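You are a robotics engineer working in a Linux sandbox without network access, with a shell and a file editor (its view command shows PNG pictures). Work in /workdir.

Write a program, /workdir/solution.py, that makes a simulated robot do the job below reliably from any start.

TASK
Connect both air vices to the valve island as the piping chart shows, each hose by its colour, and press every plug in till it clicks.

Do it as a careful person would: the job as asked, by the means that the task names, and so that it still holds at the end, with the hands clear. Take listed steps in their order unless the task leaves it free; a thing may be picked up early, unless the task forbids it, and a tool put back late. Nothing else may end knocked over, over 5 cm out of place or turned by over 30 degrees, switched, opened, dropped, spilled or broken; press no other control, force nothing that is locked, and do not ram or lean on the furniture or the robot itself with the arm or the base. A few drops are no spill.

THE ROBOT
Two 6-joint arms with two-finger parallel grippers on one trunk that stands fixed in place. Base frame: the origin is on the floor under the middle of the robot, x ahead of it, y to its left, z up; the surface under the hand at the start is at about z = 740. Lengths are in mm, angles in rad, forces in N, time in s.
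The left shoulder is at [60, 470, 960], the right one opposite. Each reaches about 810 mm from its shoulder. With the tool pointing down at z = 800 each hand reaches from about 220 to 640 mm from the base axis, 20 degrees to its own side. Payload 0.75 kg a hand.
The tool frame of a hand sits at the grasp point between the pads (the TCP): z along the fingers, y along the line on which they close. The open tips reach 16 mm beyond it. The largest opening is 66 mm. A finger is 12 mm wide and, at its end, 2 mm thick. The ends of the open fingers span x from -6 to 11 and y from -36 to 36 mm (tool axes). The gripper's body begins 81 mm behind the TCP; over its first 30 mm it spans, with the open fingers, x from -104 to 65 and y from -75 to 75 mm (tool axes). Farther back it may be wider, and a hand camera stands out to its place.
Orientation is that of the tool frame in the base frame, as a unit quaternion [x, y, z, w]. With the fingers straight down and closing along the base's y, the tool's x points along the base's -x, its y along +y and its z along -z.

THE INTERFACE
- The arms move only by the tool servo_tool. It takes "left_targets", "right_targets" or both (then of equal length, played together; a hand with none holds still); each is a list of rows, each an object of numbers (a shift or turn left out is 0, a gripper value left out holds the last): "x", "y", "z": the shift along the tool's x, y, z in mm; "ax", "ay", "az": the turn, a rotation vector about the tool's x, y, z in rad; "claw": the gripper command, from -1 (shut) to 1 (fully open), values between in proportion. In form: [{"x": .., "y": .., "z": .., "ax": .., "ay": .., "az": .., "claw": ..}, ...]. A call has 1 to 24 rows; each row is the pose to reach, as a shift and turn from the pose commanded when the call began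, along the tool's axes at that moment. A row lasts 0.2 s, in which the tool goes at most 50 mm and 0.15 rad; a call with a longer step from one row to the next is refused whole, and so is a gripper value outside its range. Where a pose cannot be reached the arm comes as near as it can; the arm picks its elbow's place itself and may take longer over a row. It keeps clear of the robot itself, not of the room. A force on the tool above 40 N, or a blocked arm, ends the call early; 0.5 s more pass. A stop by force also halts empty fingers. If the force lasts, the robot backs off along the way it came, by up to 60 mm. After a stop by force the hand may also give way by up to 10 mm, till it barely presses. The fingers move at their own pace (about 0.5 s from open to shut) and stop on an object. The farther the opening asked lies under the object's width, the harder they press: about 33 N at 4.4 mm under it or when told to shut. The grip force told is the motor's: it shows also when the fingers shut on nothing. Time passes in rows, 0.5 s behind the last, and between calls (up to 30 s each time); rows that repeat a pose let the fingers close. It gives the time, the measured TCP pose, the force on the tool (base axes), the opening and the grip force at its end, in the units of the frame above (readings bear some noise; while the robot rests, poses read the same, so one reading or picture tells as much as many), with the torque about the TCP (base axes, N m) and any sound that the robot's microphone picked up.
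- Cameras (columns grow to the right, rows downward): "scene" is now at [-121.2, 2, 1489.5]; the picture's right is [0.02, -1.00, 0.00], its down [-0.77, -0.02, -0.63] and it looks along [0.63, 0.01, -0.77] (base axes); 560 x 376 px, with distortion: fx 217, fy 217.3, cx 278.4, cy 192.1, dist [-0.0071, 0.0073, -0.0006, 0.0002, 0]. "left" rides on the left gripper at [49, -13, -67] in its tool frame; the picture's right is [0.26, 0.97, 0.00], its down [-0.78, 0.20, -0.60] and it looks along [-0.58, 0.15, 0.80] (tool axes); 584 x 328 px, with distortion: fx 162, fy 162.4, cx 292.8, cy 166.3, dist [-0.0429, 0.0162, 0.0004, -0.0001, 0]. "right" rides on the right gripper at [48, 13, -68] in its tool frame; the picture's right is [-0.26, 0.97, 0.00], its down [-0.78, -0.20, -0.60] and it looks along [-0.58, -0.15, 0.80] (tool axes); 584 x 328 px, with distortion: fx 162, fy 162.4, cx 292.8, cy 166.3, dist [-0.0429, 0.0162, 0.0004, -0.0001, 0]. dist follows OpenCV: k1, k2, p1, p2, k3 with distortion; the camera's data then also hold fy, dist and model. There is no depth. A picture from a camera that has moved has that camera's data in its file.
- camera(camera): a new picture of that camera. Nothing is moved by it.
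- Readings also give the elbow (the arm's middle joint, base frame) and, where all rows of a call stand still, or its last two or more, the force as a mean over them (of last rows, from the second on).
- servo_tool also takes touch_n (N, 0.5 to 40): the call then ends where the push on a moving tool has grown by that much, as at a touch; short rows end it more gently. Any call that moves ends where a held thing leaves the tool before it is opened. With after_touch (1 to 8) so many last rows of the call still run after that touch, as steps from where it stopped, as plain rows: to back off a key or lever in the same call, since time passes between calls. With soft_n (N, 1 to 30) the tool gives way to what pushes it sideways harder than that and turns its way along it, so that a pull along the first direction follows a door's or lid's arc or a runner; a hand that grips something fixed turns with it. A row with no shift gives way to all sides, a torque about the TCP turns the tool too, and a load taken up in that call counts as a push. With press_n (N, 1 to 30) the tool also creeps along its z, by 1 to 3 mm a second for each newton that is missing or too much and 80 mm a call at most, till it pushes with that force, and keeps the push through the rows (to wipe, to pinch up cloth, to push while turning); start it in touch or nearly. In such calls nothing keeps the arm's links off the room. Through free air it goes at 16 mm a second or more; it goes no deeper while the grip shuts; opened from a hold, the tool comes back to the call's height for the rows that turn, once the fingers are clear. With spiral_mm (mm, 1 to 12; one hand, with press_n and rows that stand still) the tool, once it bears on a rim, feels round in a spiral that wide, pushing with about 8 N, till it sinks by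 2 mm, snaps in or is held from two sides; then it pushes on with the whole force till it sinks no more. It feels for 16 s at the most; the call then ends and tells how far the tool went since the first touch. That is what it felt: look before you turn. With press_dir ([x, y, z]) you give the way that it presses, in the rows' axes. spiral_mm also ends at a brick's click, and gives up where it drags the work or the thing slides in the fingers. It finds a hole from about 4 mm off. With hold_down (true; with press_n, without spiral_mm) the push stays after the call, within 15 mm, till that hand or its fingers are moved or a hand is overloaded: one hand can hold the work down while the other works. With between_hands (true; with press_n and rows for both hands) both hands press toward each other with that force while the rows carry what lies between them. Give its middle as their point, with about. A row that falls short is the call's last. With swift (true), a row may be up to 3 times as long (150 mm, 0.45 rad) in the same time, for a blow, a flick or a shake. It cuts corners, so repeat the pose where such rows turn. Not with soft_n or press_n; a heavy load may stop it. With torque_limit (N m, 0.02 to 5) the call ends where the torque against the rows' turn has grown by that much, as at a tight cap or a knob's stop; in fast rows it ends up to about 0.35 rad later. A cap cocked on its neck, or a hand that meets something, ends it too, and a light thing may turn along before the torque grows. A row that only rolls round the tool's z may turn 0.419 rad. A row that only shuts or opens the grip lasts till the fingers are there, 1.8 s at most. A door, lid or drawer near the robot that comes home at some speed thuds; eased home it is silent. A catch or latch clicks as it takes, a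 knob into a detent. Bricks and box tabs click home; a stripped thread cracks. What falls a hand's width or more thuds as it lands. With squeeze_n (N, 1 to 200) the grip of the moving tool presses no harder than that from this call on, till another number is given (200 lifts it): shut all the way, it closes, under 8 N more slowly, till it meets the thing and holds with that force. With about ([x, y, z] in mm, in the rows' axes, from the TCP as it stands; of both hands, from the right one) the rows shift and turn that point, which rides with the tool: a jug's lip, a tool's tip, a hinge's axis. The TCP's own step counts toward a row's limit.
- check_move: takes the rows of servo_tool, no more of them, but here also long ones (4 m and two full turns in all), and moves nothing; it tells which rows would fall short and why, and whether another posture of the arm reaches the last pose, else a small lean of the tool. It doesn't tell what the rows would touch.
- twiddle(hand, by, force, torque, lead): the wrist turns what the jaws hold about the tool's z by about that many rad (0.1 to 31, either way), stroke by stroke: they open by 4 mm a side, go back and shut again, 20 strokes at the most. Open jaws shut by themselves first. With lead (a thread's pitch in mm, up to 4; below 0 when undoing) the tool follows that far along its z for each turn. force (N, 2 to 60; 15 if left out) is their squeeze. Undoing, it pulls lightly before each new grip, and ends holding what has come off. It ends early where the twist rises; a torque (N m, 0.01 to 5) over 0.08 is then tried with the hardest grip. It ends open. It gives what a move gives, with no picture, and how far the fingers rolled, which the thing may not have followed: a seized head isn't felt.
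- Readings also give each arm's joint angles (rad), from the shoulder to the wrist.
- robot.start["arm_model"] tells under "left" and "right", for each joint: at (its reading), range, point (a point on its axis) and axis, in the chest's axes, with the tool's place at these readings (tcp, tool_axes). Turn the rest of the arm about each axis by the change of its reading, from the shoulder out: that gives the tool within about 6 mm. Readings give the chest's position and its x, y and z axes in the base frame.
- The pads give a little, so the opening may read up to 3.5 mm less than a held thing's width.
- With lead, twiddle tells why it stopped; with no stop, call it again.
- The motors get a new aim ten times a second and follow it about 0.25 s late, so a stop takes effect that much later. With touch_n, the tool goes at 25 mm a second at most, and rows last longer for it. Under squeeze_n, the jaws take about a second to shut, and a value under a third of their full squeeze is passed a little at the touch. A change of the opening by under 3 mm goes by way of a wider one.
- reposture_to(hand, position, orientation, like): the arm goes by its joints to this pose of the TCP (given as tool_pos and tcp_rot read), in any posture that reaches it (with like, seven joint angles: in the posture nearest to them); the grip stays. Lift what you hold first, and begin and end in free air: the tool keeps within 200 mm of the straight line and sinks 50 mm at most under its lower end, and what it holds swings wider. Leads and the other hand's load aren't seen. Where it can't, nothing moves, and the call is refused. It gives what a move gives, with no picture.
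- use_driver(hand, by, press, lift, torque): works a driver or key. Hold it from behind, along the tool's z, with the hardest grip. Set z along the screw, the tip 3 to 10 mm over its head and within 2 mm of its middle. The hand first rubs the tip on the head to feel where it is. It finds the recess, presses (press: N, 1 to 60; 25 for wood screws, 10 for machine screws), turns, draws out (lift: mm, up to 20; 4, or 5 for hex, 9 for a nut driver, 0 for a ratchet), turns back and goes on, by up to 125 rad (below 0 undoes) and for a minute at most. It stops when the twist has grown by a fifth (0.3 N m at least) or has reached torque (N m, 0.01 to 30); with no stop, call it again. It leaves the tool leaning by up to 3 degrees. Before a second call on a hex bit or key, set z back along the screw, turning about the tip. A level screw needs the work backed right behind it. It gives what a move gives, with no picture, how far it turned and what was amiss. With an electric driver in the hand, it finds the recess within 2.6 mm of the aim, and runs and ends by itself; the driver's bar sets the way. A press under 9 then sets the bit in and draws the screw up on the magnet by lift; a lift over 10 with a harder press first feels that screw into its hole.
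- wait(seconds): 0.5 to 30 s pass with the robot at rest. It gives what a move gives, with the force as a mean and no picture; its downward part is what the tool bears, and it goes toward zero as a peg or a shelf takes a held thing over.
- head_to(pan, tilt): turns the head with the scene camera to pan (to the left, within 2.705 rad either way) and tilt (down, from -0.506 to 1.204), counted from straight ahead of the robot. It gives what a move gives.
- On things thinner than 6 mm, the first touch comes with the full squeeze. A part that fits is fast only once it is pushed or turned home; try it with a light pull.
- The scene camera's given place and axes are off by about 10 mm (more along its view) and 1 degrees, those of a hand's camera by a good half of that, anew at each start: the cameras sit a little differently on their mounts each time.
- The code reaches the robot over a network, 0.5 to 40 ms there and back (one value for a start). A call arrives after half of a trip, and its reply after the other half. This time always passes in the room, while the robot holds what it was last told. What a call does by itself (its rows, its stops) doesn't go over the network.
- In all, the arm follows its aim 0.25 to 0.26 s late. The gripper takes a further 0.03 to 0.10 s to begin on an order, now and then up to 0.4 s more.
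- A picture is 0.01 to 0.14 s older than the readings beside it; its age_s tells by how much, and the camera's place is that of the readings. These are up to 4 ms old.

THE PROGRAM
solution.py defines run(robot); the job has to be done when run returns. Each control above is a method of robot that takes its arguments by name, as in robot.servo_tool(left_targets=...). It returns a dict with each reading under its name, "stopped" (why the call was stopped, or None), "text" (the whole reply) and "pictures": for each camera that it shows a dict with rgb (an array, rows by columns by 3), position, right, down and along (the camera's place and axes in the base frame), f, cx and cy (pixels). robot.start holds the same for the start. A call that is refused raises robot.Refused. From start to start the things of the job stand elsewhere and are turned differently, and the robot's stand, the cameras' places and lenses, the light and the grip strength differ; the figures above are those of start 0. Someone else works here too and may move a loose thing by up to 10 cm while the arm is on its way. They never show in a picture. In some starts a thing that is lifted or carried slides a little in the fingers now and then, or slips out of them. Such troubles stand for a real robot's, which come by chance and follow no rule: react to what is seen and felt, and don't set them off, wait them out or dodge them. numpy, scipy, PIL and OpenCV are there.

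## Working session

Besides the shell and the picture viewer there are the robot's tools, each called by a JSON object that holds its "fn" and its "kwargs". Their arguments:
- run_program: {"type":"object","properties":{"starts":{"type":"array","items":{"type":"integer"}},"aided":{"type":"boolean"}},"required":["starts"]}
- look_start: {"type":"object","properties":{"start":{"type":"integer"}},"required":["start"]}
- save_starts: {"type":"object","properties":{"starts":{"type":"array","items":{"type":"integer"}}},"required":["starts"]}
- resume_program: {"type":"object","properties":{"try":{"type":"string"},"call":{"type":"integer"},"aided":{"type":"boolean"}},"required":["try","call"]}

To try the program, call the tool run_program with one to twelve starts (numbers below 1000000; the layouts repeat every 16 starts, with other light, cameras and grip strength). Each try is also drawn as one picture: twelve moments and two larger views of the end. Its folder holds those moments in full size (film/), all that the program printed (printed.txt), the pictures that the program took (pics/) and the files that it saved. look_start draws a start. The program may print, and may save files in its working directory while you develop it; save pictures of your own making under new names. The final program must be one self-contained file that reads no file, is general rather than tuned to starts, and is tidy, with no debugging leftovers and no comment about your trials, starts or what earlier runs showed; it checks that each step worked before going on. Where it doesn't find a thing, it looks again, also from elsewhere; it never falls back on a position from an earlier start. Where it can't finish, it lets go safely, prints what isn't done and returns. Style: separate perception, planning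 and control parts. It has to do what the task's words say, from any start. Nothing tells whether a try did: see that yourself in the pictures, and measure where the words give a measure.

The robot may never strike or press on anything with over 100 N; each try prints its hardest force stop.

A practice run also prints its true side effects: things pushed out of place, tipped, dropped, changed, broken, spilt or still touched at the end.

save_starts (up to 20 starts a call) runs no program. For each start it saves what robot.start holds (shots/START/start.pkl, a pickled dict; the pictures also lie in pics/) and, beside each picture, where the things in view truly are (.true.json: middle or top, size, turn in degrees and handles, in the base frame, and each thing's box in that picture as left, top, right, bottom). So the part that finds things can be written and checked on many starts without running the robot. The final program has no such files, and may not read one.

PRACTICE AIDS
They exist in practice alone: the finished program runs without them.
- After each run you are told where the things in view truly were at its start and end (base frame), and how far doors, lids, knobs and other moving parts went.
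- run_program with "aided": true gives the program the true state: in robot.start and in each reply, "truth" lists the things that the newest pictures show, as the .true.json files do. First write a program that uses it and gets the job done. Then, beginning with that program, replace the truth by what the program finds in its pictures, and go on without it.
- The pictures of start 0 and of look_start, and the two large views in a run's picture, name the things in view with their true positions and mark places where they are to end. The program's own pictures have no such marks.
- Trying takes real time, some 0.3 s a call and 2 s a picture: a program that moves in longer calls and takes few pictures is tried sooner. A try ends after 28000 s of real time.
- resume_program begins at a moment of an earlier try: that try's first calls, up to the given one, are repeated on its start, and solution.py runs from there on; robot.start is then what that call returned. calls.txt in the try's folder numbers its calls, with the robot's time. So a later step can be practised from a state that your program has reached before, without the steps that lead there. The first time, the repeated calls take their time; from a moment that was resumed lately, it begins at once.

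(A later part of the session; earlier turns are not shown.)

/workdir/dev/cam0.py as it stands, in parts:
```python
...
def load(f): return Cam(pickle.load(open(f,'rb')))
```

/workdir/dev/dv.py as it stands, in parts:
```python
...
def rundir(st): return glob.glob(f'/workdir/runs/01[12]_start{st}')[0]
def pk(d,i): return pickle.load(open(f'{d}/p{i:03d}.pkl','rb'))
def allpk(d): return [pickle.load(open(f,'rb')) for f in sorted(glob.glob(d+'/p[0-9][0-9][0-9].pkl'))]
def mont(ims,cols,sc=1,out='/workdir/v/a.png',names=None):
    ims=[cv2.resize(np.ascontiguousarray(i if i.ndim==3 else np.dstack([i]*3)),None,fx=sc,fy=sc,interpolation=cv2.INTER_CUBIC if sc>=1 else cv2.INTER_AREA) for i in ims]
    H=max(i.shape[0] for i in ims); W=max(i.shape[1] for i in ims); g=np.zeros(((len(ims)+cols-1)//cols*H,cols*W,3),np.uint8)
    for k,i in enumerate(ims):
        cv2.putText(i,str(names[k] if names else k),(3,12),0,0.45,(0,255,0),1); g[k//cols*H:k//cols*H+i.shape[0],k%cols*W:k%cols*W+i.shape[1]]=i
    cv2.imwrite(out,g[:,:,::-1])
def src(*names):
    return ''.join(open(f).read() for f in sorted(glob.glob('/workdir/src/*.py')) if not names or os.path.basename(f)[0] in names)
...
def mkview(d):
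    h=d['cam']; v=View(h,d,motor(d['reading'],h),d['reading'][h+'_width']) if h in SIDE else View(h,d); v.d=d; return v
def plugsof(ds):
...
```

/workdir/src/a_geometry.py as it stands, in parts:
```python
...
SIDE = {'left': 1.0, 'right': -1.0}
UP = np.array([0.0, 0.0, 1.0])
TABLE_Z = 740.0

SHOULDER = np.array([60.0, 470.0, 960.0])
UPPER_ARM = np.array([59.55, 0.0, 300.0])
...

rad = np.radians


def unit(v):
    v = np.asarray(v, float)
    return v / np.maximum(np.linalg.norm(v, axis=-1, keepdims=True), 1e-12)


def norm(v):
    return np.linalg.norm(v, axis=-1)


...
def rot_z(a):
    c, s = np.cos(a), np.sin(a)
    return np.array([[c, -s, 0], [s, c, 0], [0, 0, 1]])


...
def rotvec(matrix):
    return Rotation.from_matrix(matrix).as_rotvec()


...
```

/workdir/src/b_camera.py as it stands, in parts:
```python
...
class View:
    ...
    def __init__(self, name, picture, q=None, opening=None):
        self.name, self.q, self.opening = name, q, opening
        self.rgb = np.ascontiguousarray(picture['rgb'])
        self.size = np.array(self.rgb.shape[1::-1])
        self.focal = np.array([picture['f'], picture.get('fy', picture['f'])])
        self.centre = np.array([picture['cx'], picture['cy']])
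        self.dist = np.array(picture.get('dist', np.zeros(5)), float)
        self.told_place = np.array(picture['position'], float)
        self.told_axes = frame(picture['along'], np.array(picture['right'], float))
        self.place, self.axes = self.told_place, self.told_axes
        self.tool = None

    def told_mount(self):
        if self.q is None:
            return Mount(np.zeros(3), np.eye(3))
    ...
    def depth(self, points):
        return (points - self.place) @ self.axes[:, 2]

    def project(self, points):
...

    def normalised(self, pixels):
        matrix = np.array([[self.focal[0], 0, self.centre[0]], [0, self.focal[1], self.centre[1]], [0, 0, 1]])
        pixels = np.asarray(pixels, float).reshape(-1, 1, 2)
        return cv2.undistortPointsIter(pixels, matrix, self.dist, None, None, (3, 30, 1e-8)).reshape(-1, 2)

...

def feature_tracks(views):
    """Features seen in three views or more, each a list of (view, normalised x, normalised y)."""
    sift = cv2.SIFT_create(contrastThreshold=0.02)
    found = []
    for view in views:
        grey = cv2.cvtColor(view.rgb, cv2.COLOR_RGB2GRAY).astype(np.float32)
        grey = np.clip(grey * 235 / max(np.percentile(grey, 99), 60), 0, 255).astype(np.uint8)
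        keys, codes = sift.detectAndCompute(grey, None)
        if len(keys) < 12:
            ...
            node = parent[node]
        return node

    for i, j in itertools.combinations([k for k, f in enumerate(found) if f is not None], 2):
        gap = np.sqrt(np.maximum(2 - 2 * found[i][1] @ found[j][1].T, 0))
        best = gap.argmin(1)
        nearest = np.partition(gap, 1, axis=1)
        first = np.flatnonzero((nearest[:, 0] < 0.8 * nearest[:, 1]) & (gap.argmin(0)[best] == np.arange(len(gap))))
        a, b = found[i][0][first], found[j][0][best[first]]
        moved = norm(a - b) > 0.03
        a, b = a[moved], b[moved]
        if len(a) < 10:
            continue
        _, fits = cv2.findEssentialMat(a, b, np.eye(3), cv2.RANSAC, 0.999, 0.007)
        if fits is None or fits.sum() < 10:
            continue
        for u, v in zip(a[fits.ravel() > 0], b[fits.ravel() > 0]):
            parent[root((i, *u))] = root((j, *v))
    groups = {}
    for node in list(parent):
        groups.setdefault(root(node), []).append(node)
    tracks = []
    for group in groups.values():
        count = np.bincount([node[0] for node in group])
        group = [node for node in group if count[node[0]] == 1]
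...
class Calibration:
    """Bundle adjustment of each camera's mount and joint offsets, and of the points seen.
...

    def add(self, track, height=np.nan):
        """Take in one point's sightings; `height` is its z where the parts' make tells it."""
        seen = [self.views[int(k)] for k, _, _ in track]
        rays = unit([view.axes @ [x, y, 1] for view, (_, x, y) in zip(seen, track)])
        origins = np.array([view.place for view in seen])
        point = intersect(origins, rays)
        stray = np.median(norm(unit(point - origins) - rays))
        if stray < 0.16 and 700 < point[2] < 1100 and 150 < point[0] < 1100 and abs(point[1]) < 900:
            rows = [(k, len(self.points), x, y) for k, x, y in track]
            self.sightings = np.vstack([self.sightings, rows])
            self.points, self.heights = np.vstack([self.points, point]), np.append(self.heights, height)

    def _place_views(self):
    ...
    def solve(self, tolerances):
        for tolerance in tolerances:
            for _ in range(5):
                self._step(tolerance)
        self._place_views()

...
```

View /workdir/v/a.png

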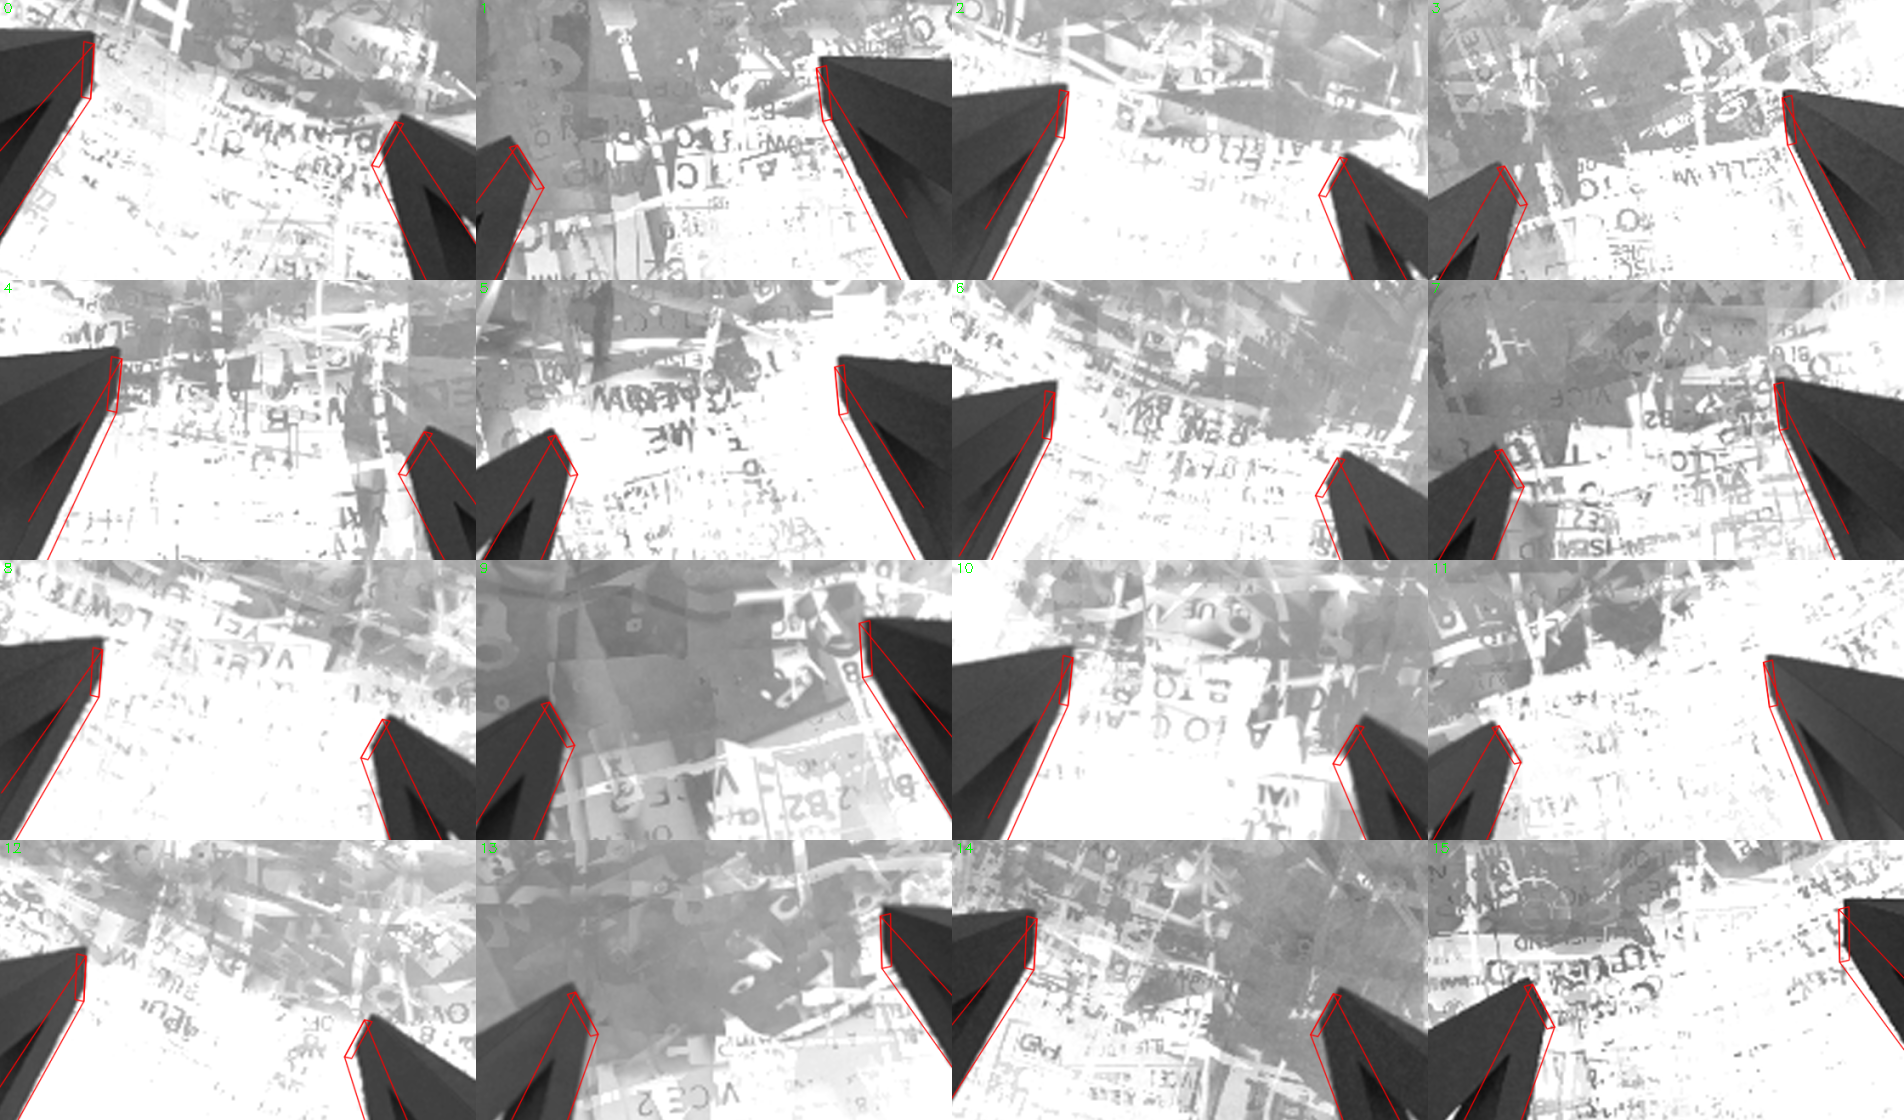

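```bash
cd /workdir; python3 - <<'E'
s=open('src/b_camera.py').read()
s=s.replace('''        a, b = found[i][0][first], found[j][0][best[first]]
        moved = norm(a - b) > 0.03
        a, b = a[moved], b[moved]
        if len(a) < 10:
            continue
        _, fits = cv2.findEssentialMat(a, b, np.eye(3), cv2.RANSAC, 0.999, 0.007)
        if fits is None or fits.sum() < 10:
            continue
''','''        a, b = found[i][0][first], found[j][0][best[first]]
        keep = (norm(a - b) > 0.03) & may_meet(views[i], a, views[j], b)
        a, b = a[keep], b[keep]
        if len(a) < 7:
            continue
        _, fits = cv2.findEssentialMat(a, b, np.eye(3), cv2.RANSAC, 0.99, 0.007, 40)
        if fits is None or fits.sum() < max(7, 0.4 * len(a)):
            continue
''')
s=s.replace('''def feature_tracks(views):''','''def may_meet(first, a, second, b):
    """Whether pairs of sight lines come near each other over the bench, given the cameras' errors."""
    u = unit(np.column_stack([a, np.ones(len(a))]) @ first.axes.T)
    v = unit(np.column_stack([b, np.ones(len(b))]) @ second.axes.T)
    points = first.place + np.geomspace(80, 900, 30)[:, None, None] * u
    offset = points - second.place
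    near = norm(np.cross(offset, v)) < 20 + 0.12 * norm(offset)
    return np.any(near & (np.sum(offset * v, -1) > 0) & (points[..., 2] > TABLE_Z - 50), 0)


def feature_tracks(views):''')
s=s.replace('''        self.tool = None

''','''        self.tool = None
        self._clear = None

''')
s=s.replace('''    def normalised(self, pixels):''','''    def clear(self):
        """Per pixel, 1 where the hand's own fingers hide nothing."""
        if self._clear is None:
            self._clear = np.ones(self.rgb.shape[:2], np.float32)
            for side in (1, -1) if self.q is not None else ():
                corners = (FINGER + [0, self.opening / 2, 0]) * [1, side, 1] @ self.tool[1].T + self.tool[0]
                blend = np.linspace(0, 1, 12)[:, None, None, None]
                points = (corners[:, None] * blend + corners * (1 - blend)).reshape(-1, 3)
                local = (points - self.place) @ self.axes
                outline = self.project(points[local[:, 2] > 0.34 * norm(local[:, :2])])
                cv2.fillPoly(self._clear, [cv2.convexHull(np.round(outline).astype(np.int32))], 0)
        return self._clear

    def sample(self, image, points):
        """An image's values at the pixels of these points, and whether they are in clear sight."""
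        pixels = self.project(points.reshape(-1, 3)).astype(np.float32)
        rows = np.pad(pixels, ((0, -len(pixels) % 512), (0, 0))).reshape(-1, 512, 2)
        values = cv2.remap(image, rows, None, cv2.INTER_LINEAR).reshape(-1, *image.shape[2:])[:len(pixels)]
        seen = cv2.remap(self.clear(), rows, None, cv2.INTER_LINEAR).ravel()[:len(pixels)] > 0.99
        seen &= self.depth(points.reshape(-1, 3)) > 0.35 * norm(points.reshape(-1, 3) - self.place)
        return values.reshape(points.shape[:-1] + image.shape[2:]), seen.reshape(points.shape[:-1])

    def normalised(self, pixels):''')
open('src/b_camera.py','w').write(s)
s=open('src/a_geometry.py').read()
s=s.replace('''
rad = np.radians
''','''
# Corners of a finger in tool axes, y counted from its pad.
FINGER = np.array([[x, y, z] for z, back, front, outer in ((17, -6.5, 7.5, 3), (-45, -9, 17, 36), (-81, -20, 20, 36))
                   for x in (back, front) for y in (-0.5, outer)])

rad = np.radians
''')
open('src/a_geometry.py','w').write(s)
E
cat > dev/c4.py <<'E'
exec(open('/workdir/dev/dv.py').read()); exec(src('a','b'))
ims=[]
for st in range(16):
    t0=time.time(); views=[mkview(d) for d in allpk(rundir(st))]
    tr=feature_tracks(views); t1=time.time(); pickle.dump(tr,open(f'/tmp/tr{st}.pk','wb'))
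    c=Calibration(views)
    for t in tr: c.add(t)
    c.solve((20,8,3,1.2)); k=c.sightings[:,0].astype(int)
    print(st,len(tr),len(c.points),'t',round(t1-t0,1),np.bincount(k[c.misses<1],minlength=25))
    for h in SIDE:
        vs=[v for v in views if v.name==h]; a=np.clip(np.percentile([v.rgb for v in vs],80,axis=0)*1.6,0,255).astype(np.uint8)
        m=vs[0].clear(); a[cv2.morphologyEx(m,cv2.MORPH_GRADIENT,np.ones((2,2)))>0]=(255,0,0)
        if st in(0,3,7,8,10,11,12,13): ims.append(a[90:])
mont(ims,4,0.8)
E
python3 dev/c4.py
```

```text
0 376 335 t 2.4 [ 19  29  43  65  50  48  42  67 104  56  46  41  97   7  14  55  10  22  37  28  65 100  48  18  60]
1 428 388 t 2.4 [ 14  29  46  50  50  49  85  85 113  88  58  45 128  19   4  66  28  29  36  41  91 105  52  33  83]
2 415 362 t 2.3 [ 36  16  14  28  18  32  59  34  90  99  41  34  89  19  18  42  26  32  82  63  91 135  53  33 120]
3 449 407 t 2.4 [ 29  19  28  97  44  42  85  85 121 107  65  48  98  20  12  61  21  39  72  68  87 106  56  42 101]
4 545 487 t 2.2 [ 42  78 101 115  66  61 135 155 141  86  47  48 189  24   9  99  13  26  10  15  76 155  78  20  95]
5 471 418 t 2.2 [ 36  23  18 110  48  44  75  43 100 108  62  46 115  20  13 101  29  28  83  78 118  97  66  44 131]
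6 477 433 t 2.0 [  8  83  84 101  48  42  89 113 116  64  34  49 126  30  22  89  11  23  25  33 100 124  94  24  93]
7 391 346 t 2.7 [29 22 14 93 26 32 35 18 92 87 55 27 94 20 44 45 26 29 58 60 92 76 43 24 99]
8 406 375 t 1.9 [ 11  67  45  73  42  37  65  67 114  47  12  51 108  21  18  46  21  34  36  32  62 122  66  36  94]
9 418 374 t 2.2 [ 34  20  13  67  33  32  59  41  81  95  63  39  93  23  38  35  32  26  60  59  98  75  30  28 109]
10 519 474 t 2.0 [ 28  38  31  93  44  54  91  74 114  98  45  50 135  19  21  47  24  34  68  63 134 124  65  36 154]
11 423 390 t 2.3 [ 19  11  14  91  21  21  29   7  61 158 108  20 103  33  73  46  17  48  84 113 128  98  44  31 147]
12 397 356 t 2.0 [ 30  19   8  67  22  30  43  22  76  99  52  35  84  13  35  45  26  40  72  70  91  92  37  34 123]
13 476 422 t 2.6 [ 55  19  45  75  44  45 101  99 131 117  66  49 133  10  23  25  24  37  44  50  66  88  61  30  98]
14 455 417 t 2.5 [  8  54  70  74  40  42  60  90 135  61  41  49 110  11  12  48  21  42  55  58  71 136  83  29 102]
15 393 367 t 1.9 [ 36  74  69 119  53  45 114 126 123  50  22  53 148   6   0  39   6   9   2   2  35  66  47  11  32]
```

View /workdir/v/a.png

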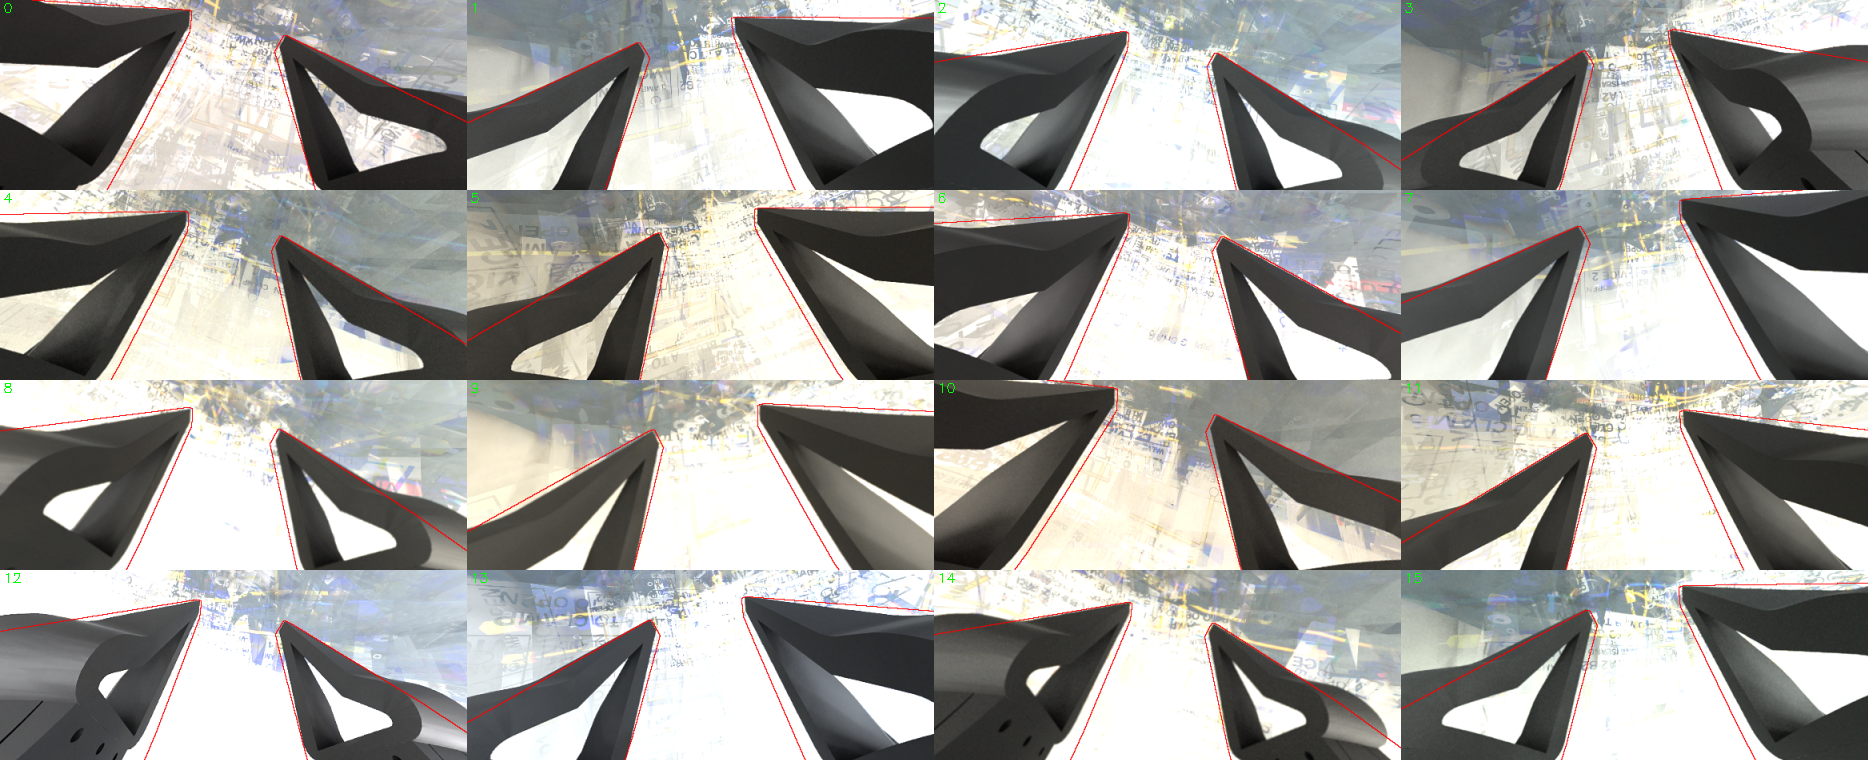

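```bash
cd /workdir; python3 - <<'E'
s=open('src/a_geometry.py').read()
s=s.replace('''
rad = np.radians
''','''
# The ports from left to right: name, place along the row, height of the mouth.
PORTS = {'OPEN 1': (286.7, 823.0), 'CLAMP 1': (206.0, 823.0), 'A1': (78.0, 801.0), 'B1': (26.0, 801.0),
         'A2': (-26.0, 801.0), 'B2': (-78.0, 801.0), 'CLAMP 2': (-206.0, 823.0), 'OPEN 2': (-286.7, 823.0)}

rad = np.radians
''')
open('src/a_geometry.py','w').write(s)
E
cat > src/c_ports.py <<'E'


# ======================================================================================
# Perception: the row of ports
# ======================================================================================

@dataclass
class Rig:
    """The vices and the valve island: the middle of their row, its axes, and each port's mouth."""
    middle: np.ndarray
    axes: np.ndarray
    ports: dict


def mouth_pattern(step):
    """A port's mouth from above, a bright ring round a dark bore, and the disc that it covers."""
    half = int(10 / step)
    radius = np.hypot(*np.mgrid[-half:half + 1, -half:half + 1]) * step
    return np.clip((radius - 4) / 1.5 + 0.5, 0, 1).astype(np.float32), (radius < 10).astype(np.float32)


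def mouth_scores(image, step):
    """How well a port's mouth fits at each pixel of a plan view, discounting faint patterns."""
    pattern, disc = mouth_pattern(step)
    pattern = (pattern - np.average(pattern, weights=disc)) * disc
    image = np.log(image.astype(np.float32) + 12)
    mean, square = (cv2.filter2D(values, -1, disc / disc.sum()) for values in (image, image * image))
    match = cv2.filter2D(image, -1, pattern / np.sqrt(np.sum(pattern ** 2) * disc.sum()))
    return match / np.sqrt(np.maximum(square - mean * mean, 0) + 0.07 ** 2)


def plan_view(views, xs, ys, z):
    """The grey picture of a level plane, blended from the views that see it best."""
    points = np.stack(np.broadcast_arrays(xs[:, None], ys[None], z), -1).astype(np.float32)
    total, weights = 0.0, 1e-12
    for view in views:
        values, seen = view.sample(view.rgb.mean(2, dtype=np.float32), points)
        distance = norm(points - view.place)
        weight = seen * np.maximum((view.place[2] - z) / distance, 0) ** 4 * (200 / distance) ** 3
        total, weights = total + weight * values, weights + weight
    return total / weights


def find_row(views):
    """Middle and axes of the row that fits all eight ports best, and the mean score of the fit."""
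    step = 1.25
    xs, ys = np.arange(400, 700, step), np.arange(-560, 640, step)
    scores = {z: cv2.dilate(mouth_scores(plan_view(views, xs, ys, z), step), np.ones((3, 3)))
              for z in {z for _, z in PORTS.values()}}
    best = (-1.0, None, None)
    for turn in rad(np.arange(-15, 15.1, 0.25)):
        total = sum(np.roll(scores[z], (round(along * np.sin(turn) / step), round(-along * np.cos(turn) / step)), (0, 1))
                    for along, z in PORTS.values())
        total = cv2.blur(total, (3, 3))
        i, j = np.unravel_index(total.argmax(), total.shape)
        if total[i, j] / len(PORTS) > best[0]:
            best = (total[i, j] / len(PORTS), np.array([xs[i], ys[j], TABLE_Z]), rot_z(turn))
    return best


def spot_mouth(view, guess, reach):
    """The place of a port's mouth within `reach` of the guess, on its level, as this view sees it."""
    step = 0.5
    span = np.arange(-reach - 10, reach + 10.1, step)
    offsets = np.stack(np.broadcast_arrays(span[:, None], span[None], 0.0), -1)
    values, seen = view.sample(view.rgb.mean(2, dtype=np.float32), guess + offsets)
    usable = cv2.erode(seen.astype(np.uint8), mouth_pattern(step)[1].astype(np.uint8)) > 0
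    scores = np.where(usable & (norm(offsets) <= reach), mouth_scores(values, step), -1)
    i, j = np.unravel_index(scores.argmax(), scores.shape)
    around = scores[i - 1:i + 2, j - 1:j + 2]
    if around.size < 9 or around.min() < 0:
        return None, 0.0
    nudge = [(a - c) / min(2 * (a - 2 * b + c), -1e-9) for a, b, c in (around[:, 1], around[1])]
    return guess + offsets[i, j] + step * np.r_[nudge, 0], float(scores[i, j])


def find_rig(calibration):
    """Find the ports, and sharpen the calibration with them. None if the row isn't seen."""
    views = [view for view in calibration.views if view.name in SIDE]
    score, middle, axes = find_row(views)
    if score < 0.4:
        return None
    first = len(calibration.points)
    for along, z in PORTS.values():
        guess = middle + along * axes[:, 1] + (z - TABLE_Z) * UP
        track = []
        for k, view in enumerate(calibration.views):
            offset = view.place - guess
            if view.name in SIDE and norm(offset) < 330 and offset[2] > 0.45 * norm(offset):
                spot, fit = spot_mouth(view, guess, 7)
                if fit > 0.55:
                    track.append((k, *view.normalised(view.project(spot))[0]))
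        calibration.add_landmark(track, guess)
    calibration.solve((4, 2, 1.2))
    seen = np.bincount(calibration.sightings[calibration.misses < 1.2, 1].astype(int), minlength=first + len(PORTS))
    return fit_row(calibration.points[first:], seen[first:] >= 2)


def fit_row(points, sure):
    """The rig whose ports lie nearest to those of the measured points that are sure."""
    along, z = np.array(list(PORTS.values())).T
    if sure.sum() < 5:
        return None
    direction, middle = np.polyfit(along[sure], points[sure, :2], 1)
    axes = rot_z(np.arctan2(-direction[0], direction[1]))
    places = np.column_stack([middle + along[:, None] * direction, z])
    return Rig(np.r_[middle, TABLE_Z], axes, dict(zip(PORTS, places)))
E
python3 - <<'E'
s=open('/workdir/src/b_camera.py').read()
s=s.replace('''    def add(self, track, height=np.nan):
        """Take in one point's sightings; `height` is its z where the parts' make tells it."""
''','''    def add_landmark(self, track, point, height_known=True):
        """Take in the sightings of a point whose place is roughly known."""
        rows = np.reshape([(k, len(self.points), x, y) for k, x, y in track], (-1, 4))
        self.sightings = np.vstack([self.sightings, rows])
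        self.points = np.vstack([self.points, point])
        self.heights = np.append(self.heights, point[2] if height_known else np.nan)

    def add(self, track):
        """Take in the sightings of a feature, if they meet over the bench."""
''')
s=s.replace('''            rows = [(k, len(self.points), x, y) for k, x, y in track]
            self.sightings = np.vstack([self.sightings, rows])
            self.points, self.heights = np.vstack([self.points, point]), np.append(self.heights, height)
''','''            self.add_landmark(track, point, height_known=False)
''')
open('/workdir/src/b_camera.py','w').write(s)
E
cat >> dev/dv.py <<'E'
def calib(st):
    views=[mkview(d) for d in allpk(rundir(st))]; c=Calibration(views)
    for t in pickle.load(open(f'/tmp/tr{st}.pk','rb')): c.add(t)
    c.solve((20,8,3,1.2)); return c
E
cat > dev/c5.py <<'E'
exec(open('/workdir/dev/dv.py').read()); exec(src('a','b','c'))
ims=[]
for st in range(16):
    c=calib(st); t0=time.time(); vs=[v for v in c.views if v.name in SIDE]
    sc,m,A=find_row(vs); n=len(c.points); rig=find_rig(c)
    P=c.points[n:]; L=(P-rig.middle)@rig.axes
    print(st,round(sc,2),m,rig.middle,np.degrees(rotvec(rig.axes))[2].round(2),round(time.time()-t0,1),np.bincount(c.sightings[c.misses<1.2,1].astype(int))[n:],np.bincount(c.sightings[:,1].astype(int))[n:],'\n     x',L[:,0].round(1),'y',L[:,1].round(1),'z',P[:,2].round(1))
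    ims.append(np.clip(plan_view(vs,np.arange(m[0]+50,m[0]-50,-1.),np.arange(m[1]+330,m[1]-330,-1.),812.)*1.3,0,255).astype(np.uint8))
mont(ims,2,1.2)
E
python3 dev/c5.py
```

```text
0 0.89 [511.25  61.25 740.  ] [511.01  61.01 740.  ] 0.11 4.4 [ 5  8  4  8  9 10  4  8] [ 5  8  4  8  9 10  4  8] 
     x [ 0.1 -0.  -0.1 -0.   0.  -0.  -0.1  0.1] y [ 284.9  204.8   77.9   26.   -25.9  -77.9 -204.8 -284.9] z [823.  823.2 801.1 801.  801.  801.  823.  822.8]
1 0.89 [516.25  10.   740.  ] [515.36  10.01 740.  ] -0.07 4.4 [ 7  9  6  8 10  9  7  7] [ 7  9  6  8 10  9  7  7] 
     x [-0.1 -0.   0.1 -0.   0.1  0.1  0.  -0.1] y [ 285.4  205.4   78.1   26.   -26.1  -78.1 -205.3 -285.3] z [823.1 822.9 800.8 801.  801.  801.  823.3 823.3]
2 0.91 [507.5  67.5 740. ] [506.77  67.44 740.  ] 0.78 5.3 [ 5  8  4  8  9 10  3  8] [ 5  8  4  8  9 10  3  8] 
     x [ 0.1 -0.  -0.  -0.1 -0.1 -0.   0.1  0.1] y [ 285.9  205.7   78.4   26.1  -26.   -78.2 -205.8 -286. ] z [822.8 823.1 801.1 801.2 801.1 801.  823.  822.9]
3 0.81 [511.25   3.75 740.  ] [512.56   4.12 740.  ] -0.6 4.5 [ 5  7  7  9 11  9  5  7] [ 5  7  7  9 11  9  5  7] 
     x [ 0.2  0.   0.  -0.2 -0.2 -0.1  0.1  0.2] y [ 284.6  204.8   77.7   25.9  -26.1  -77.9 -204.6 -284.3] z [822.7 822.7 800.8 801.  801.1 801.  823.  823.1]
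4 0.88 [510. 110. 740.] [510.   110.17 740.  ] 0.14 4.5 [3 5 7 5 7 9 7 5] [3 5 7 5 7 9 7 5] 
     x [ 0.   0.1 -0.1 -0.1  0.1 -0.1  0.1 -0. ] y [ 285.6  205.4   78.3   26.1  -26.   -78.2 -205.6 -285.7] z [823.  823.  801.  801.  801.  801.1 823.  823.3]
5 0.88 [512.5   16.25 740.  ] [512.83  16.08 740.  ] 0.56 4.3 [ 6  8  7 10 11  8  7  7] [ 6  8  7 10 11  8  7  7] 
     x [-0.2  0.   0.2  0.2  0.1 -0.  -0.1 -0.1] y [ 285.1  205.2   78.1   25.9  -26.1  -78.  -205.  -285.1] z [823.  822.8 800.8 800.9 801.  801.1 823.2 823.4]
6 0.61 [571.25 110.   740.  ] [567.63 110.45 740.  ] 0.1 4.2 [2 2 4 4 6 7 5 2] [2 2 4 4 6 7 5 2] 
     x [ 0.1 -0.  -0.  -0.1 -0.1  0.1  0.3 -0.1] y [ 285.6  205.4   78.    25.9  -26.1  -78.2 -205.5 -285.1] z [823.  823.  801.  801.1 801.2 801.1 823.3 823.1]
7 0.89 [507.5  12.5 740. ] [507.87  12.64 740.  ] 0.42 4.2 [7 6 8 8 9 7 8 9] [7 6 8 8 9 7 8 9] 
     x [ 0.  -0.1  0.  -0.   0.1 -0.   0.  -0.1] y [ 285.3  205.2   78.2   26.   -26.   -78.1 -205.3 -285.3] z [823.4 823.2 801.  801.1 800.9 800.9 822.8 822.9]
8 0.83 [563.75  65.   740.  ] [563.38  65.1  740.  ] 0.57 4.2 [2 3 5 9 7 8 4 5] [2 3 5 9 7 8 4 5] 
     x [ 0.3 -0.2 -0.  -0.2  0.1  0.  -0.1  0.1] y [ 284.7  205.2   78.1   26.   -25.9  -77.9 -205.  -285.1] z [823.1 823.4 801.1 801.1 801.  800.9 822.9 822.8]
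9 0.89 [555.    7.5 740. ] [555.12   6.95 740.  ] -0.27 4.0 [5 5 7 8 7 8 3 3] [5 5 7 8 7 8 3 3] 
     x [ 0.1 -0.1  0.1 -0.2 -0.  -0.1  0.1  0. ] y [ 285.4  205.3   78.1   25.9  -26.   -78.1 -205.3 -285.3] z [822.9 823.  800.9 801.  801.1 801.  823.1 823. ]
10 0.82 [562.5  57.5 740. ] [561.32  57.54 740.  ] -0.17 3.9 [3 4 4 7 6 7 4 5] [3 4 4 7 6 7 4 5] 
     x [ 0.4 -0.3 -0.1 -0.1 -0.  -0.2  0.2  0.1] y [ 284.5  204.6   77.9   25.9  -25.9  -77.8 -204.7 -284.6] z [822.8 823.1 801.  801.  801.  801.2 823.1 823.2]
11 0.92 [507.5  -98.75 740.  ] [507.46 -99.48 740.  ] -0.71 4.0 [ 5  5 10  8  4  6  7  5] [ 5  5 10  8  4  6  7  5] 
     x [-0.2  0.1  0.   0.   0.1 -0.   0.1 -0.1] y [ 285.5  205.7   78.1   26.   -26.1  -78.2 -205.5 -285.6] z [823.4 823.4 801.3 801.  800.9 800.9 822.5 822.3]
12 0.87 [510.   5. 740.] [510.93   4.7  740.  ] -0.37 4.1 [ 5  7  7 10 10  9  6  7] [ 5  7  7 10 10  9  6  7] 
     x [ 0.1  0.1 -0.  -0.2 -0.1 -0.   0.2  0. ] y [ 285.2  205.3   78.3   26.1  -26.   -78.1 -205.4 -285.5] z [823.1 823.1 801.  801.1 801.  800.7 822.8 822.7]
13 0.85 [516.25   5.   740.  ] [515.34   3.97 740.  ] -0.83 4.2 [ 5  6  7  7 10  9  7  9] [ 5  6  7  7 10  9  7  9] 
     x [-0.1 -0.   0.1  0.   0.1  0.1 -0.1 -0.1] y [ 285.4  205.4   78.3   26.1  -26.   -78.1 -205.5 -285.7] z [823.3 823.1 801.1 801.  801.  800.9 823.2 823. ]
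14 0.77 [571.25  65.   740.  ] [569.43  64.31 740.  ] 0.64 3.8 [2 2 4 6 7 8 3 3] [2 2 4 6 7 8 3 3] 
     x [ 0.  -0.1  0.2 -0.  -0.  -0.2 -0.1  0.2] y [ 285.9  205.8   78.    25.9  -26.2  -78.2 -205.6 -285.7] z [823.1 823.1 801.  801.  801.1 801.3 823.2 823. ]
15 0.89 [503.75 112.5  740.  ] [502.94 112.42 740.  ] 0.44 4.0 [3 4 7 5 8 9 5 6] [3 4 7 5 8 9 5 6] 
     x [ 0.  -0.  -0.1  0.1  0.  -0.   0.1 -0.1] y [ 285.3  205.3   78.2   26.2  -25.9  -78.  -205.4 -285.6] z [823.1 823.1 801.1 801.  800.9 800.9 823.  823.1]
```

```bash
cd /workdir; sed -i 's/286\.7/285.0/g; s/206\.0/205.0/g' src/a_geometry.py; cat > dev/c6.py <<'E'
exec(open('/workdir/dev/dv.py').read()); exec(src('a','b','c'))
out={}
for st in range(16):
    c=calib(st); rig=find_rig(c); out[st]=(c,rig)
    for v in c.views: v._clear=None
    PL=plugsof([v.d for v in c.views])
    for n in c.names:
        S={k:[] for k in ('table','blue','yellow','plate','paper')}
        for v in c.views:
            if v.name!=n: continue
            f=v.rgb.astype(np.float32)
            def add(k,P):
                val,seen=v.sample(f,np.array(P,float)); S[k]+=list(val[seen])
            for col,p,a in PL:
                if n=='scene' or norm(p-v.place)<330: add(col,[p,p+2*a])
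            add('table',np.random.default_rng(0).uniform([250,-300,740],[430,300,740],(60,3)))
            add('plate',[rig.middle+rig.axes@[-45,y,10] for y in (345,360,375,-345,-360,-375)])
        t=np.median(S['table'],0); r=lambda k:np.median(S[k],0).round().astype(int) if len(S[k]) else None
        if st<16: print(st,n[0],t.round(),r('blue'),r('yellow'),r('plate'),'|',np.log((r('blue')+8)/(t+8)),np.log((r('plate')+8)/(t+8)) if r('plate') is not None else '')
E
python3 dev/c6.py
```

```text
0 l [78. 81. 79.] [ 33  85 147] [199 153  25] [ 31  75 111] | [-0.74  0.05  0.57] [-0.79 -0.06  0.31]
0 r [90. 97. 97.] [ 47 100 171] [199 160  30] [ 26  76 112] | [-0.57  0.02  0.53] [-1.05 -0.23  0.13]
0 s [58. 66. 69.] [ 31  66 113] [152 130  35] [13 54 84] | [-0.53 -0.    0.46] [-1.15 -0.18  0.18]
1 l [93. 95. 96.] [ 51 114 191] [239 185  35] [ 35  87 129] | [-0.53  0.17  0.65] [-0.85 -0.08  0.28]
1 r [ 99. 103. 105.] [ 51 107 182] [227 179  24] [ 31  83 125] | [-0.59  0.04  0.52] [-1.01 -0.2   0.16]
1 s [72. 75. 76.] [ 32  77 132] [185 151  44] [19 66 99] | [-0.7   0.03  0.51] [-1.09 -0.11  0.24]
2 l [82. 86. 85.] [23 51 88] [122  95  27] [ 30  78 115] | [-1.06 -0.46  0.03] [-0.86 -0.09  0.28]
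2 r [88. 91. 92.] [ 45  78 124] [193 153  25] [ 24  69 104] | [-0.6  -0.14  0.28] [-1.1  -0.25  0.11]
2 s [77. 82. 81.] [ 43  86 139] [195 160  52] [19 67 97] | [-0.51  0.05  0.5 ] [-1.15 -0.18  0.17]
3 l [82. 90. 90.] [ 29  91 164] [210 176  28] [ 29  88 130] | [-0.88  0.01  0.56] [-0.88 -0.02  0.34]
3 r [85. 92. 92.] [ 26  82 143] [174 141  33] [21 61 89] | [-1.01 -0.1   0.41] [-1.17 -0.37 -0.03]
3 s [70. 75. 79.] [ 33  79 139] [171 143  37] [16 63 97] | [-0.64  0.04  0.52] [-1.18 -0.16  0.19]
4 l [87. 90. 88.] [ 43  98 162] [200 157  32] [ 28  75 110] | [-0.62  0.07  0.58] [-0.97 -0.17  0.21]
4 r [89. 97. 94.] [ 47 104 166] [182 148  31] [ 24  69 102] | [-0.56  0.07  0.53] [-1.11 -0.31  0.07]
4 s [71. 78. 78.] [ 38  86 143] [177 145  37] [ 18  67 100] | [-0.54  0.08  0.56] [-1.11 -0.14  0.23]
5 l [92. 93. 89.] [ 39  84 134] [228 173  32] [ 34  86 118] | [-0.76 -0.09  0.38] [-0.87 -0.07  0.26]
5 r [84. 85. 82.] [ 35  87 150] [206 158  20] [ 25  70 102] | [-0.76  0.03  0.56] [-1.03 -0.17  0.2 ]
5 s [55. 55. 50.] [23 48 75] [148 116  25] [12 45 64] | [-0.71 -0.11  0.35] [-1.15 -0.17  0.21]
6 l [93. 98. 97.] [ 41 110 180] [214 171  32] [ 33  90 127] | [-0.73  0.1   0.58] [-0.9  -0.08  0.25]
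6 r [ 99. 103. 103.] [ 48 108 162] [210 168  28] [ 26  77 115] | [-0.65  0.04  0.43] [-1.15 -0.27  0.1 ]
6 s [81. 87. 88.] [ 50  84 127] [163 140  61] [ 22  74 110] | [-0.43 -0.03  0.34] [-1.09 -0.15  0.2 ]
7 l [80. 86. 83.] [21 52 87] [195 155  21] [ 29  76 107] | [-1.11 -0.45  0.05] [-0.86 -0.11  0.24]
7 r [84. 86. 82.] [ 36  84 132] [191 149  27] [23 66 91] | [-0.73 -0.03  0.45] [-1.08 -0.24  0.1 ]
7 s [73. 78. 76.] [ 41  83 127] [185 147  40] [19 67 95] | [-0.5   0.06  0.47] [-1.1  -0.13  0.2 ]
8 l [87. 91. 91.] [ 45 100 166] [218 172  34] [ 26  75 112] | [-0.58  0.09  0.56] [-1.02 -0.17  0.19]
8 r [ 99. 107. 108.] [ 50 107 182] [199 161  28] [ 25  74 110] | [-0.61 -0.    0.49] [-1.18 -0.34  0.02]
8 s [80. 83. 84.] [ 40  93 154] [187 147  38] [18 65 97] | [-0.6   0.11  0.57] [-1.22 -0.22  0.13]
9 l [ 89.  97. 104.] [ 37  91 158] [186 156  36] [ 30  89 134] | [-0.76 -0.06  0.4 ] [-0.93 -0.08  0.24]
9 r [ 86.  98. 106.] [ 28  58 101] [128 108  37] [ 23  75 117] | [-0.96 -0.47 -0.04] [-1.11 -0.24  0.1 ]
9 s [61. 70. 75.] [ 35  74 128] [154 132  50] [13 54 87] | [-0.48  0.05  0.49] [-1.19 -0.23  0.13]
10 l [86. 92. 92.] [ 56 115 178] [221 176  29] [ 32  88 124] | [-0.38  0.2   0.62] [-0.85 -0.04  0.28]
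10 r [ 95. 100.  94.] [ 55 106 164] [228 180  32] [ 28  78 108] | [-0.5   0.05  0.52] [-1.06 -0.23  0.13]
10 s [76. 81. 80.] [ 43  96 153] [196 155  31] [21 67 95] | [-0.5   0.16  0.61] [-1.07 -0.17  0.16]
11 l [82. 83. 78.] [ 50  95 149] [183 149  41] [29 69 95] | [-0.44  0.12  0.6 ] [-0.89 -0.17  0.17]
11 r [84. 89. 85.] [ 28  70 115] [134 108  28] [29 69 95] | [-0.94 -0.22  0.28] [-0.91 -0.23  0.1 ]
11 s [63. 66. 63.] [ 35  66 104] [148 124  50] [14 49 69] | [-0.5   0.    0.45] [-1.17 -0.26  0.08]
12 l [ 92.  99. 100.] [ 51 118 201] [248 201  45] [ 40 100 150] | [-0.53  0.16  0.66] [-0.74  0.01  0.38]
12 r [85. 94. 95.] [ 32  96 174] [197 167  36] [ 27  77 121] | [-0.85  0.02  0.57] [-0.98 -0.18  0.23]
12 s [58. 63. 62.] [ 25  62 109] [157 130  39] [13 53 82] | [-0.69 -0.02  0.51] [-1.15 -0.15  0.25]
13 l [77. 81. 76.] [ 32  82 130] [150 125  45] [ 30  79 113] | [-0.75  0.01  0.49] [-0.8  -0.02  0.36]
13 r [85. 95. 96.] [ 44  99 169] [212 178  36] [ 30  78 112] | [-0.59  0.04  0.53] [-0.9  -0.18  0.14]
13 s [65. 70. 67.] [ 32  68 111] [156 128  34] [17 61 87] | [-0.6  -0.02  0.47] [-1.07 -0.12  0.24]
14 l [69. 77. 82.] [ 29  82 154] [176 144  27] [ 22  65 103] | [-0.73  0.06  0.58] [-0.94 -0.15  0.21]
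14 r [80. 85. 90.] [46 63 88] [70 60 58] [18 58 90] | [-0.48 -0.27 -0.02] [-1.21 -0.35  0.  ]
14 s [55. 62. 65.] [31 60 95] [132 111  50] [14 51 75] | [-0.49 -0.03  0.34] [-1.06 -0.17  0.13]
15 l [74. 77. 74.] [28 47 71] [77 67 36] [31 72 99] | [-0.82 -0.44 -0.03] [-0.74 -0.06  0.27]
15 r [94. 94. 86.] [30 65 94] [162 126  34] [33 75 99] | [-0.99 -0.34  0.08] [-0.92 -0.21  0.13]
15 s [66. 68. 63.] [ 44  74 112] [159 127  47] [18 62 87] | [-0.35  0.08  0.52] [-1.04 -0.08  0.29]
```

```bash
cd /workdir; python3 - <<'E'
s=open('src/a_geometry.py').read()
s=s.replace('''
rad = np.radians
''','''
# A plug, measured from its middle toward the stem's tip, and the hose between two plugs.
PLUG_HALF = 23.0
PLUG_BODY = (-14.0, 11.0)
PLUG_RADIUS = 8.8
HOSE_RADIUS = 3.0
HOSE_LENGTH = 380.0
COLOURS = ('blue', 'yellow')

rad = np.radians
''')
open('src/a_geometry.py','w').write(s)
s=open('src/b_camera.py').read()
s=s.replace("        self._clear = None\n\n","        self._clear = None\n        self._tints = {}\n\n",1)
s=s.replace('''    def sample(self, image, points):''','''    def tint(self, colour):
        """Per pixel, how fully it has a hose's colour: 0 on grey, 1 on the hose."""
        if colour not in self._tints:
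            rgb = self.rgb.astype(np.float32) + 2
            cast = np.median((rgb / rgb[..., 1:2])[::4, ::4], axis=(0, 1))
            r, g, b = np.moveaxis(cv2.GaussianBlur(rgb, (0, 0), 0.6) / cast, 2, 0)
            if colour == 'blue':
                teal = cv2.GaussianBlur(g - r - 0.52 * (b - r), (0, 0), 1.0) / np.maximum(b - r, 25)
                tint = (b - r) / (b + r + 25) / 0.5 * np.clip(1 - teal / 0.1, 0, 1)
            else:
                tint = np.minimum((r - b) / 0.66, (g - b) / 0.46) / (r + b + 25)
            self._tints[colour] = np.clip(tint, 0, 1).astype(np.float32)
        return self._tints[colour]

    def sample(self, image, points):''')
s=s.replace('''        pixels = self.project(points.reshape(-1, 3)).astype(np.float32)
''','''        flat = points.reshape(-1, 3)
        pixels = self.project(flat).astype(np.float32)
''').replace("        seen &= self.depth(points.reshape(-1, 3)) > 0.35 * norm(points.reshape(-1, 3) - self.place)\n",'''        seen &= self.depth(flat) > 0.35 * norm(flat - self.place)
        if self.place[0] < DECK_EDGE:
            seen &= (flat[:, 0] - DECK_EDGE) * (self.place[2] - DECK_Z) > (DECK_Z - flat[:, 2]) * (DECK_EDGE - self.place[0])
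''')
open('src/b_camera.py','w').write(s)
s=open('src/a_geometry.py').read()
s=s.replace("TABLE_Z = 740.0\n","TABLE_Z = 740.0\nDECK_EDGE, DECK_Z = 180.0, 835.0\n")
open('src/a_geometry.py','w').write(s)
E
cat > dev/c7.py <<'E'
exec(open('/workdir/dev/dv.py').read()); exec(src('a','b','c'))
ims=[]
for st,k in ((9,0),(9,8),(15,7),(5,0),(14,20),(6,6)):
    v=mkview(pk(rundir(st),k)); a=np.dstack([v.tint('yellow'),v.tint('yellow'),v.tint('blue')]); a[...,1]+=0.5*v.tint('blue')
    ims+=[v.rgb,(np.clip(a,0,1)*255).astype(np.uint8)]
mont(ims,4,0.85)
E
python3 dev/c7.py
```

```text
(no output)
```

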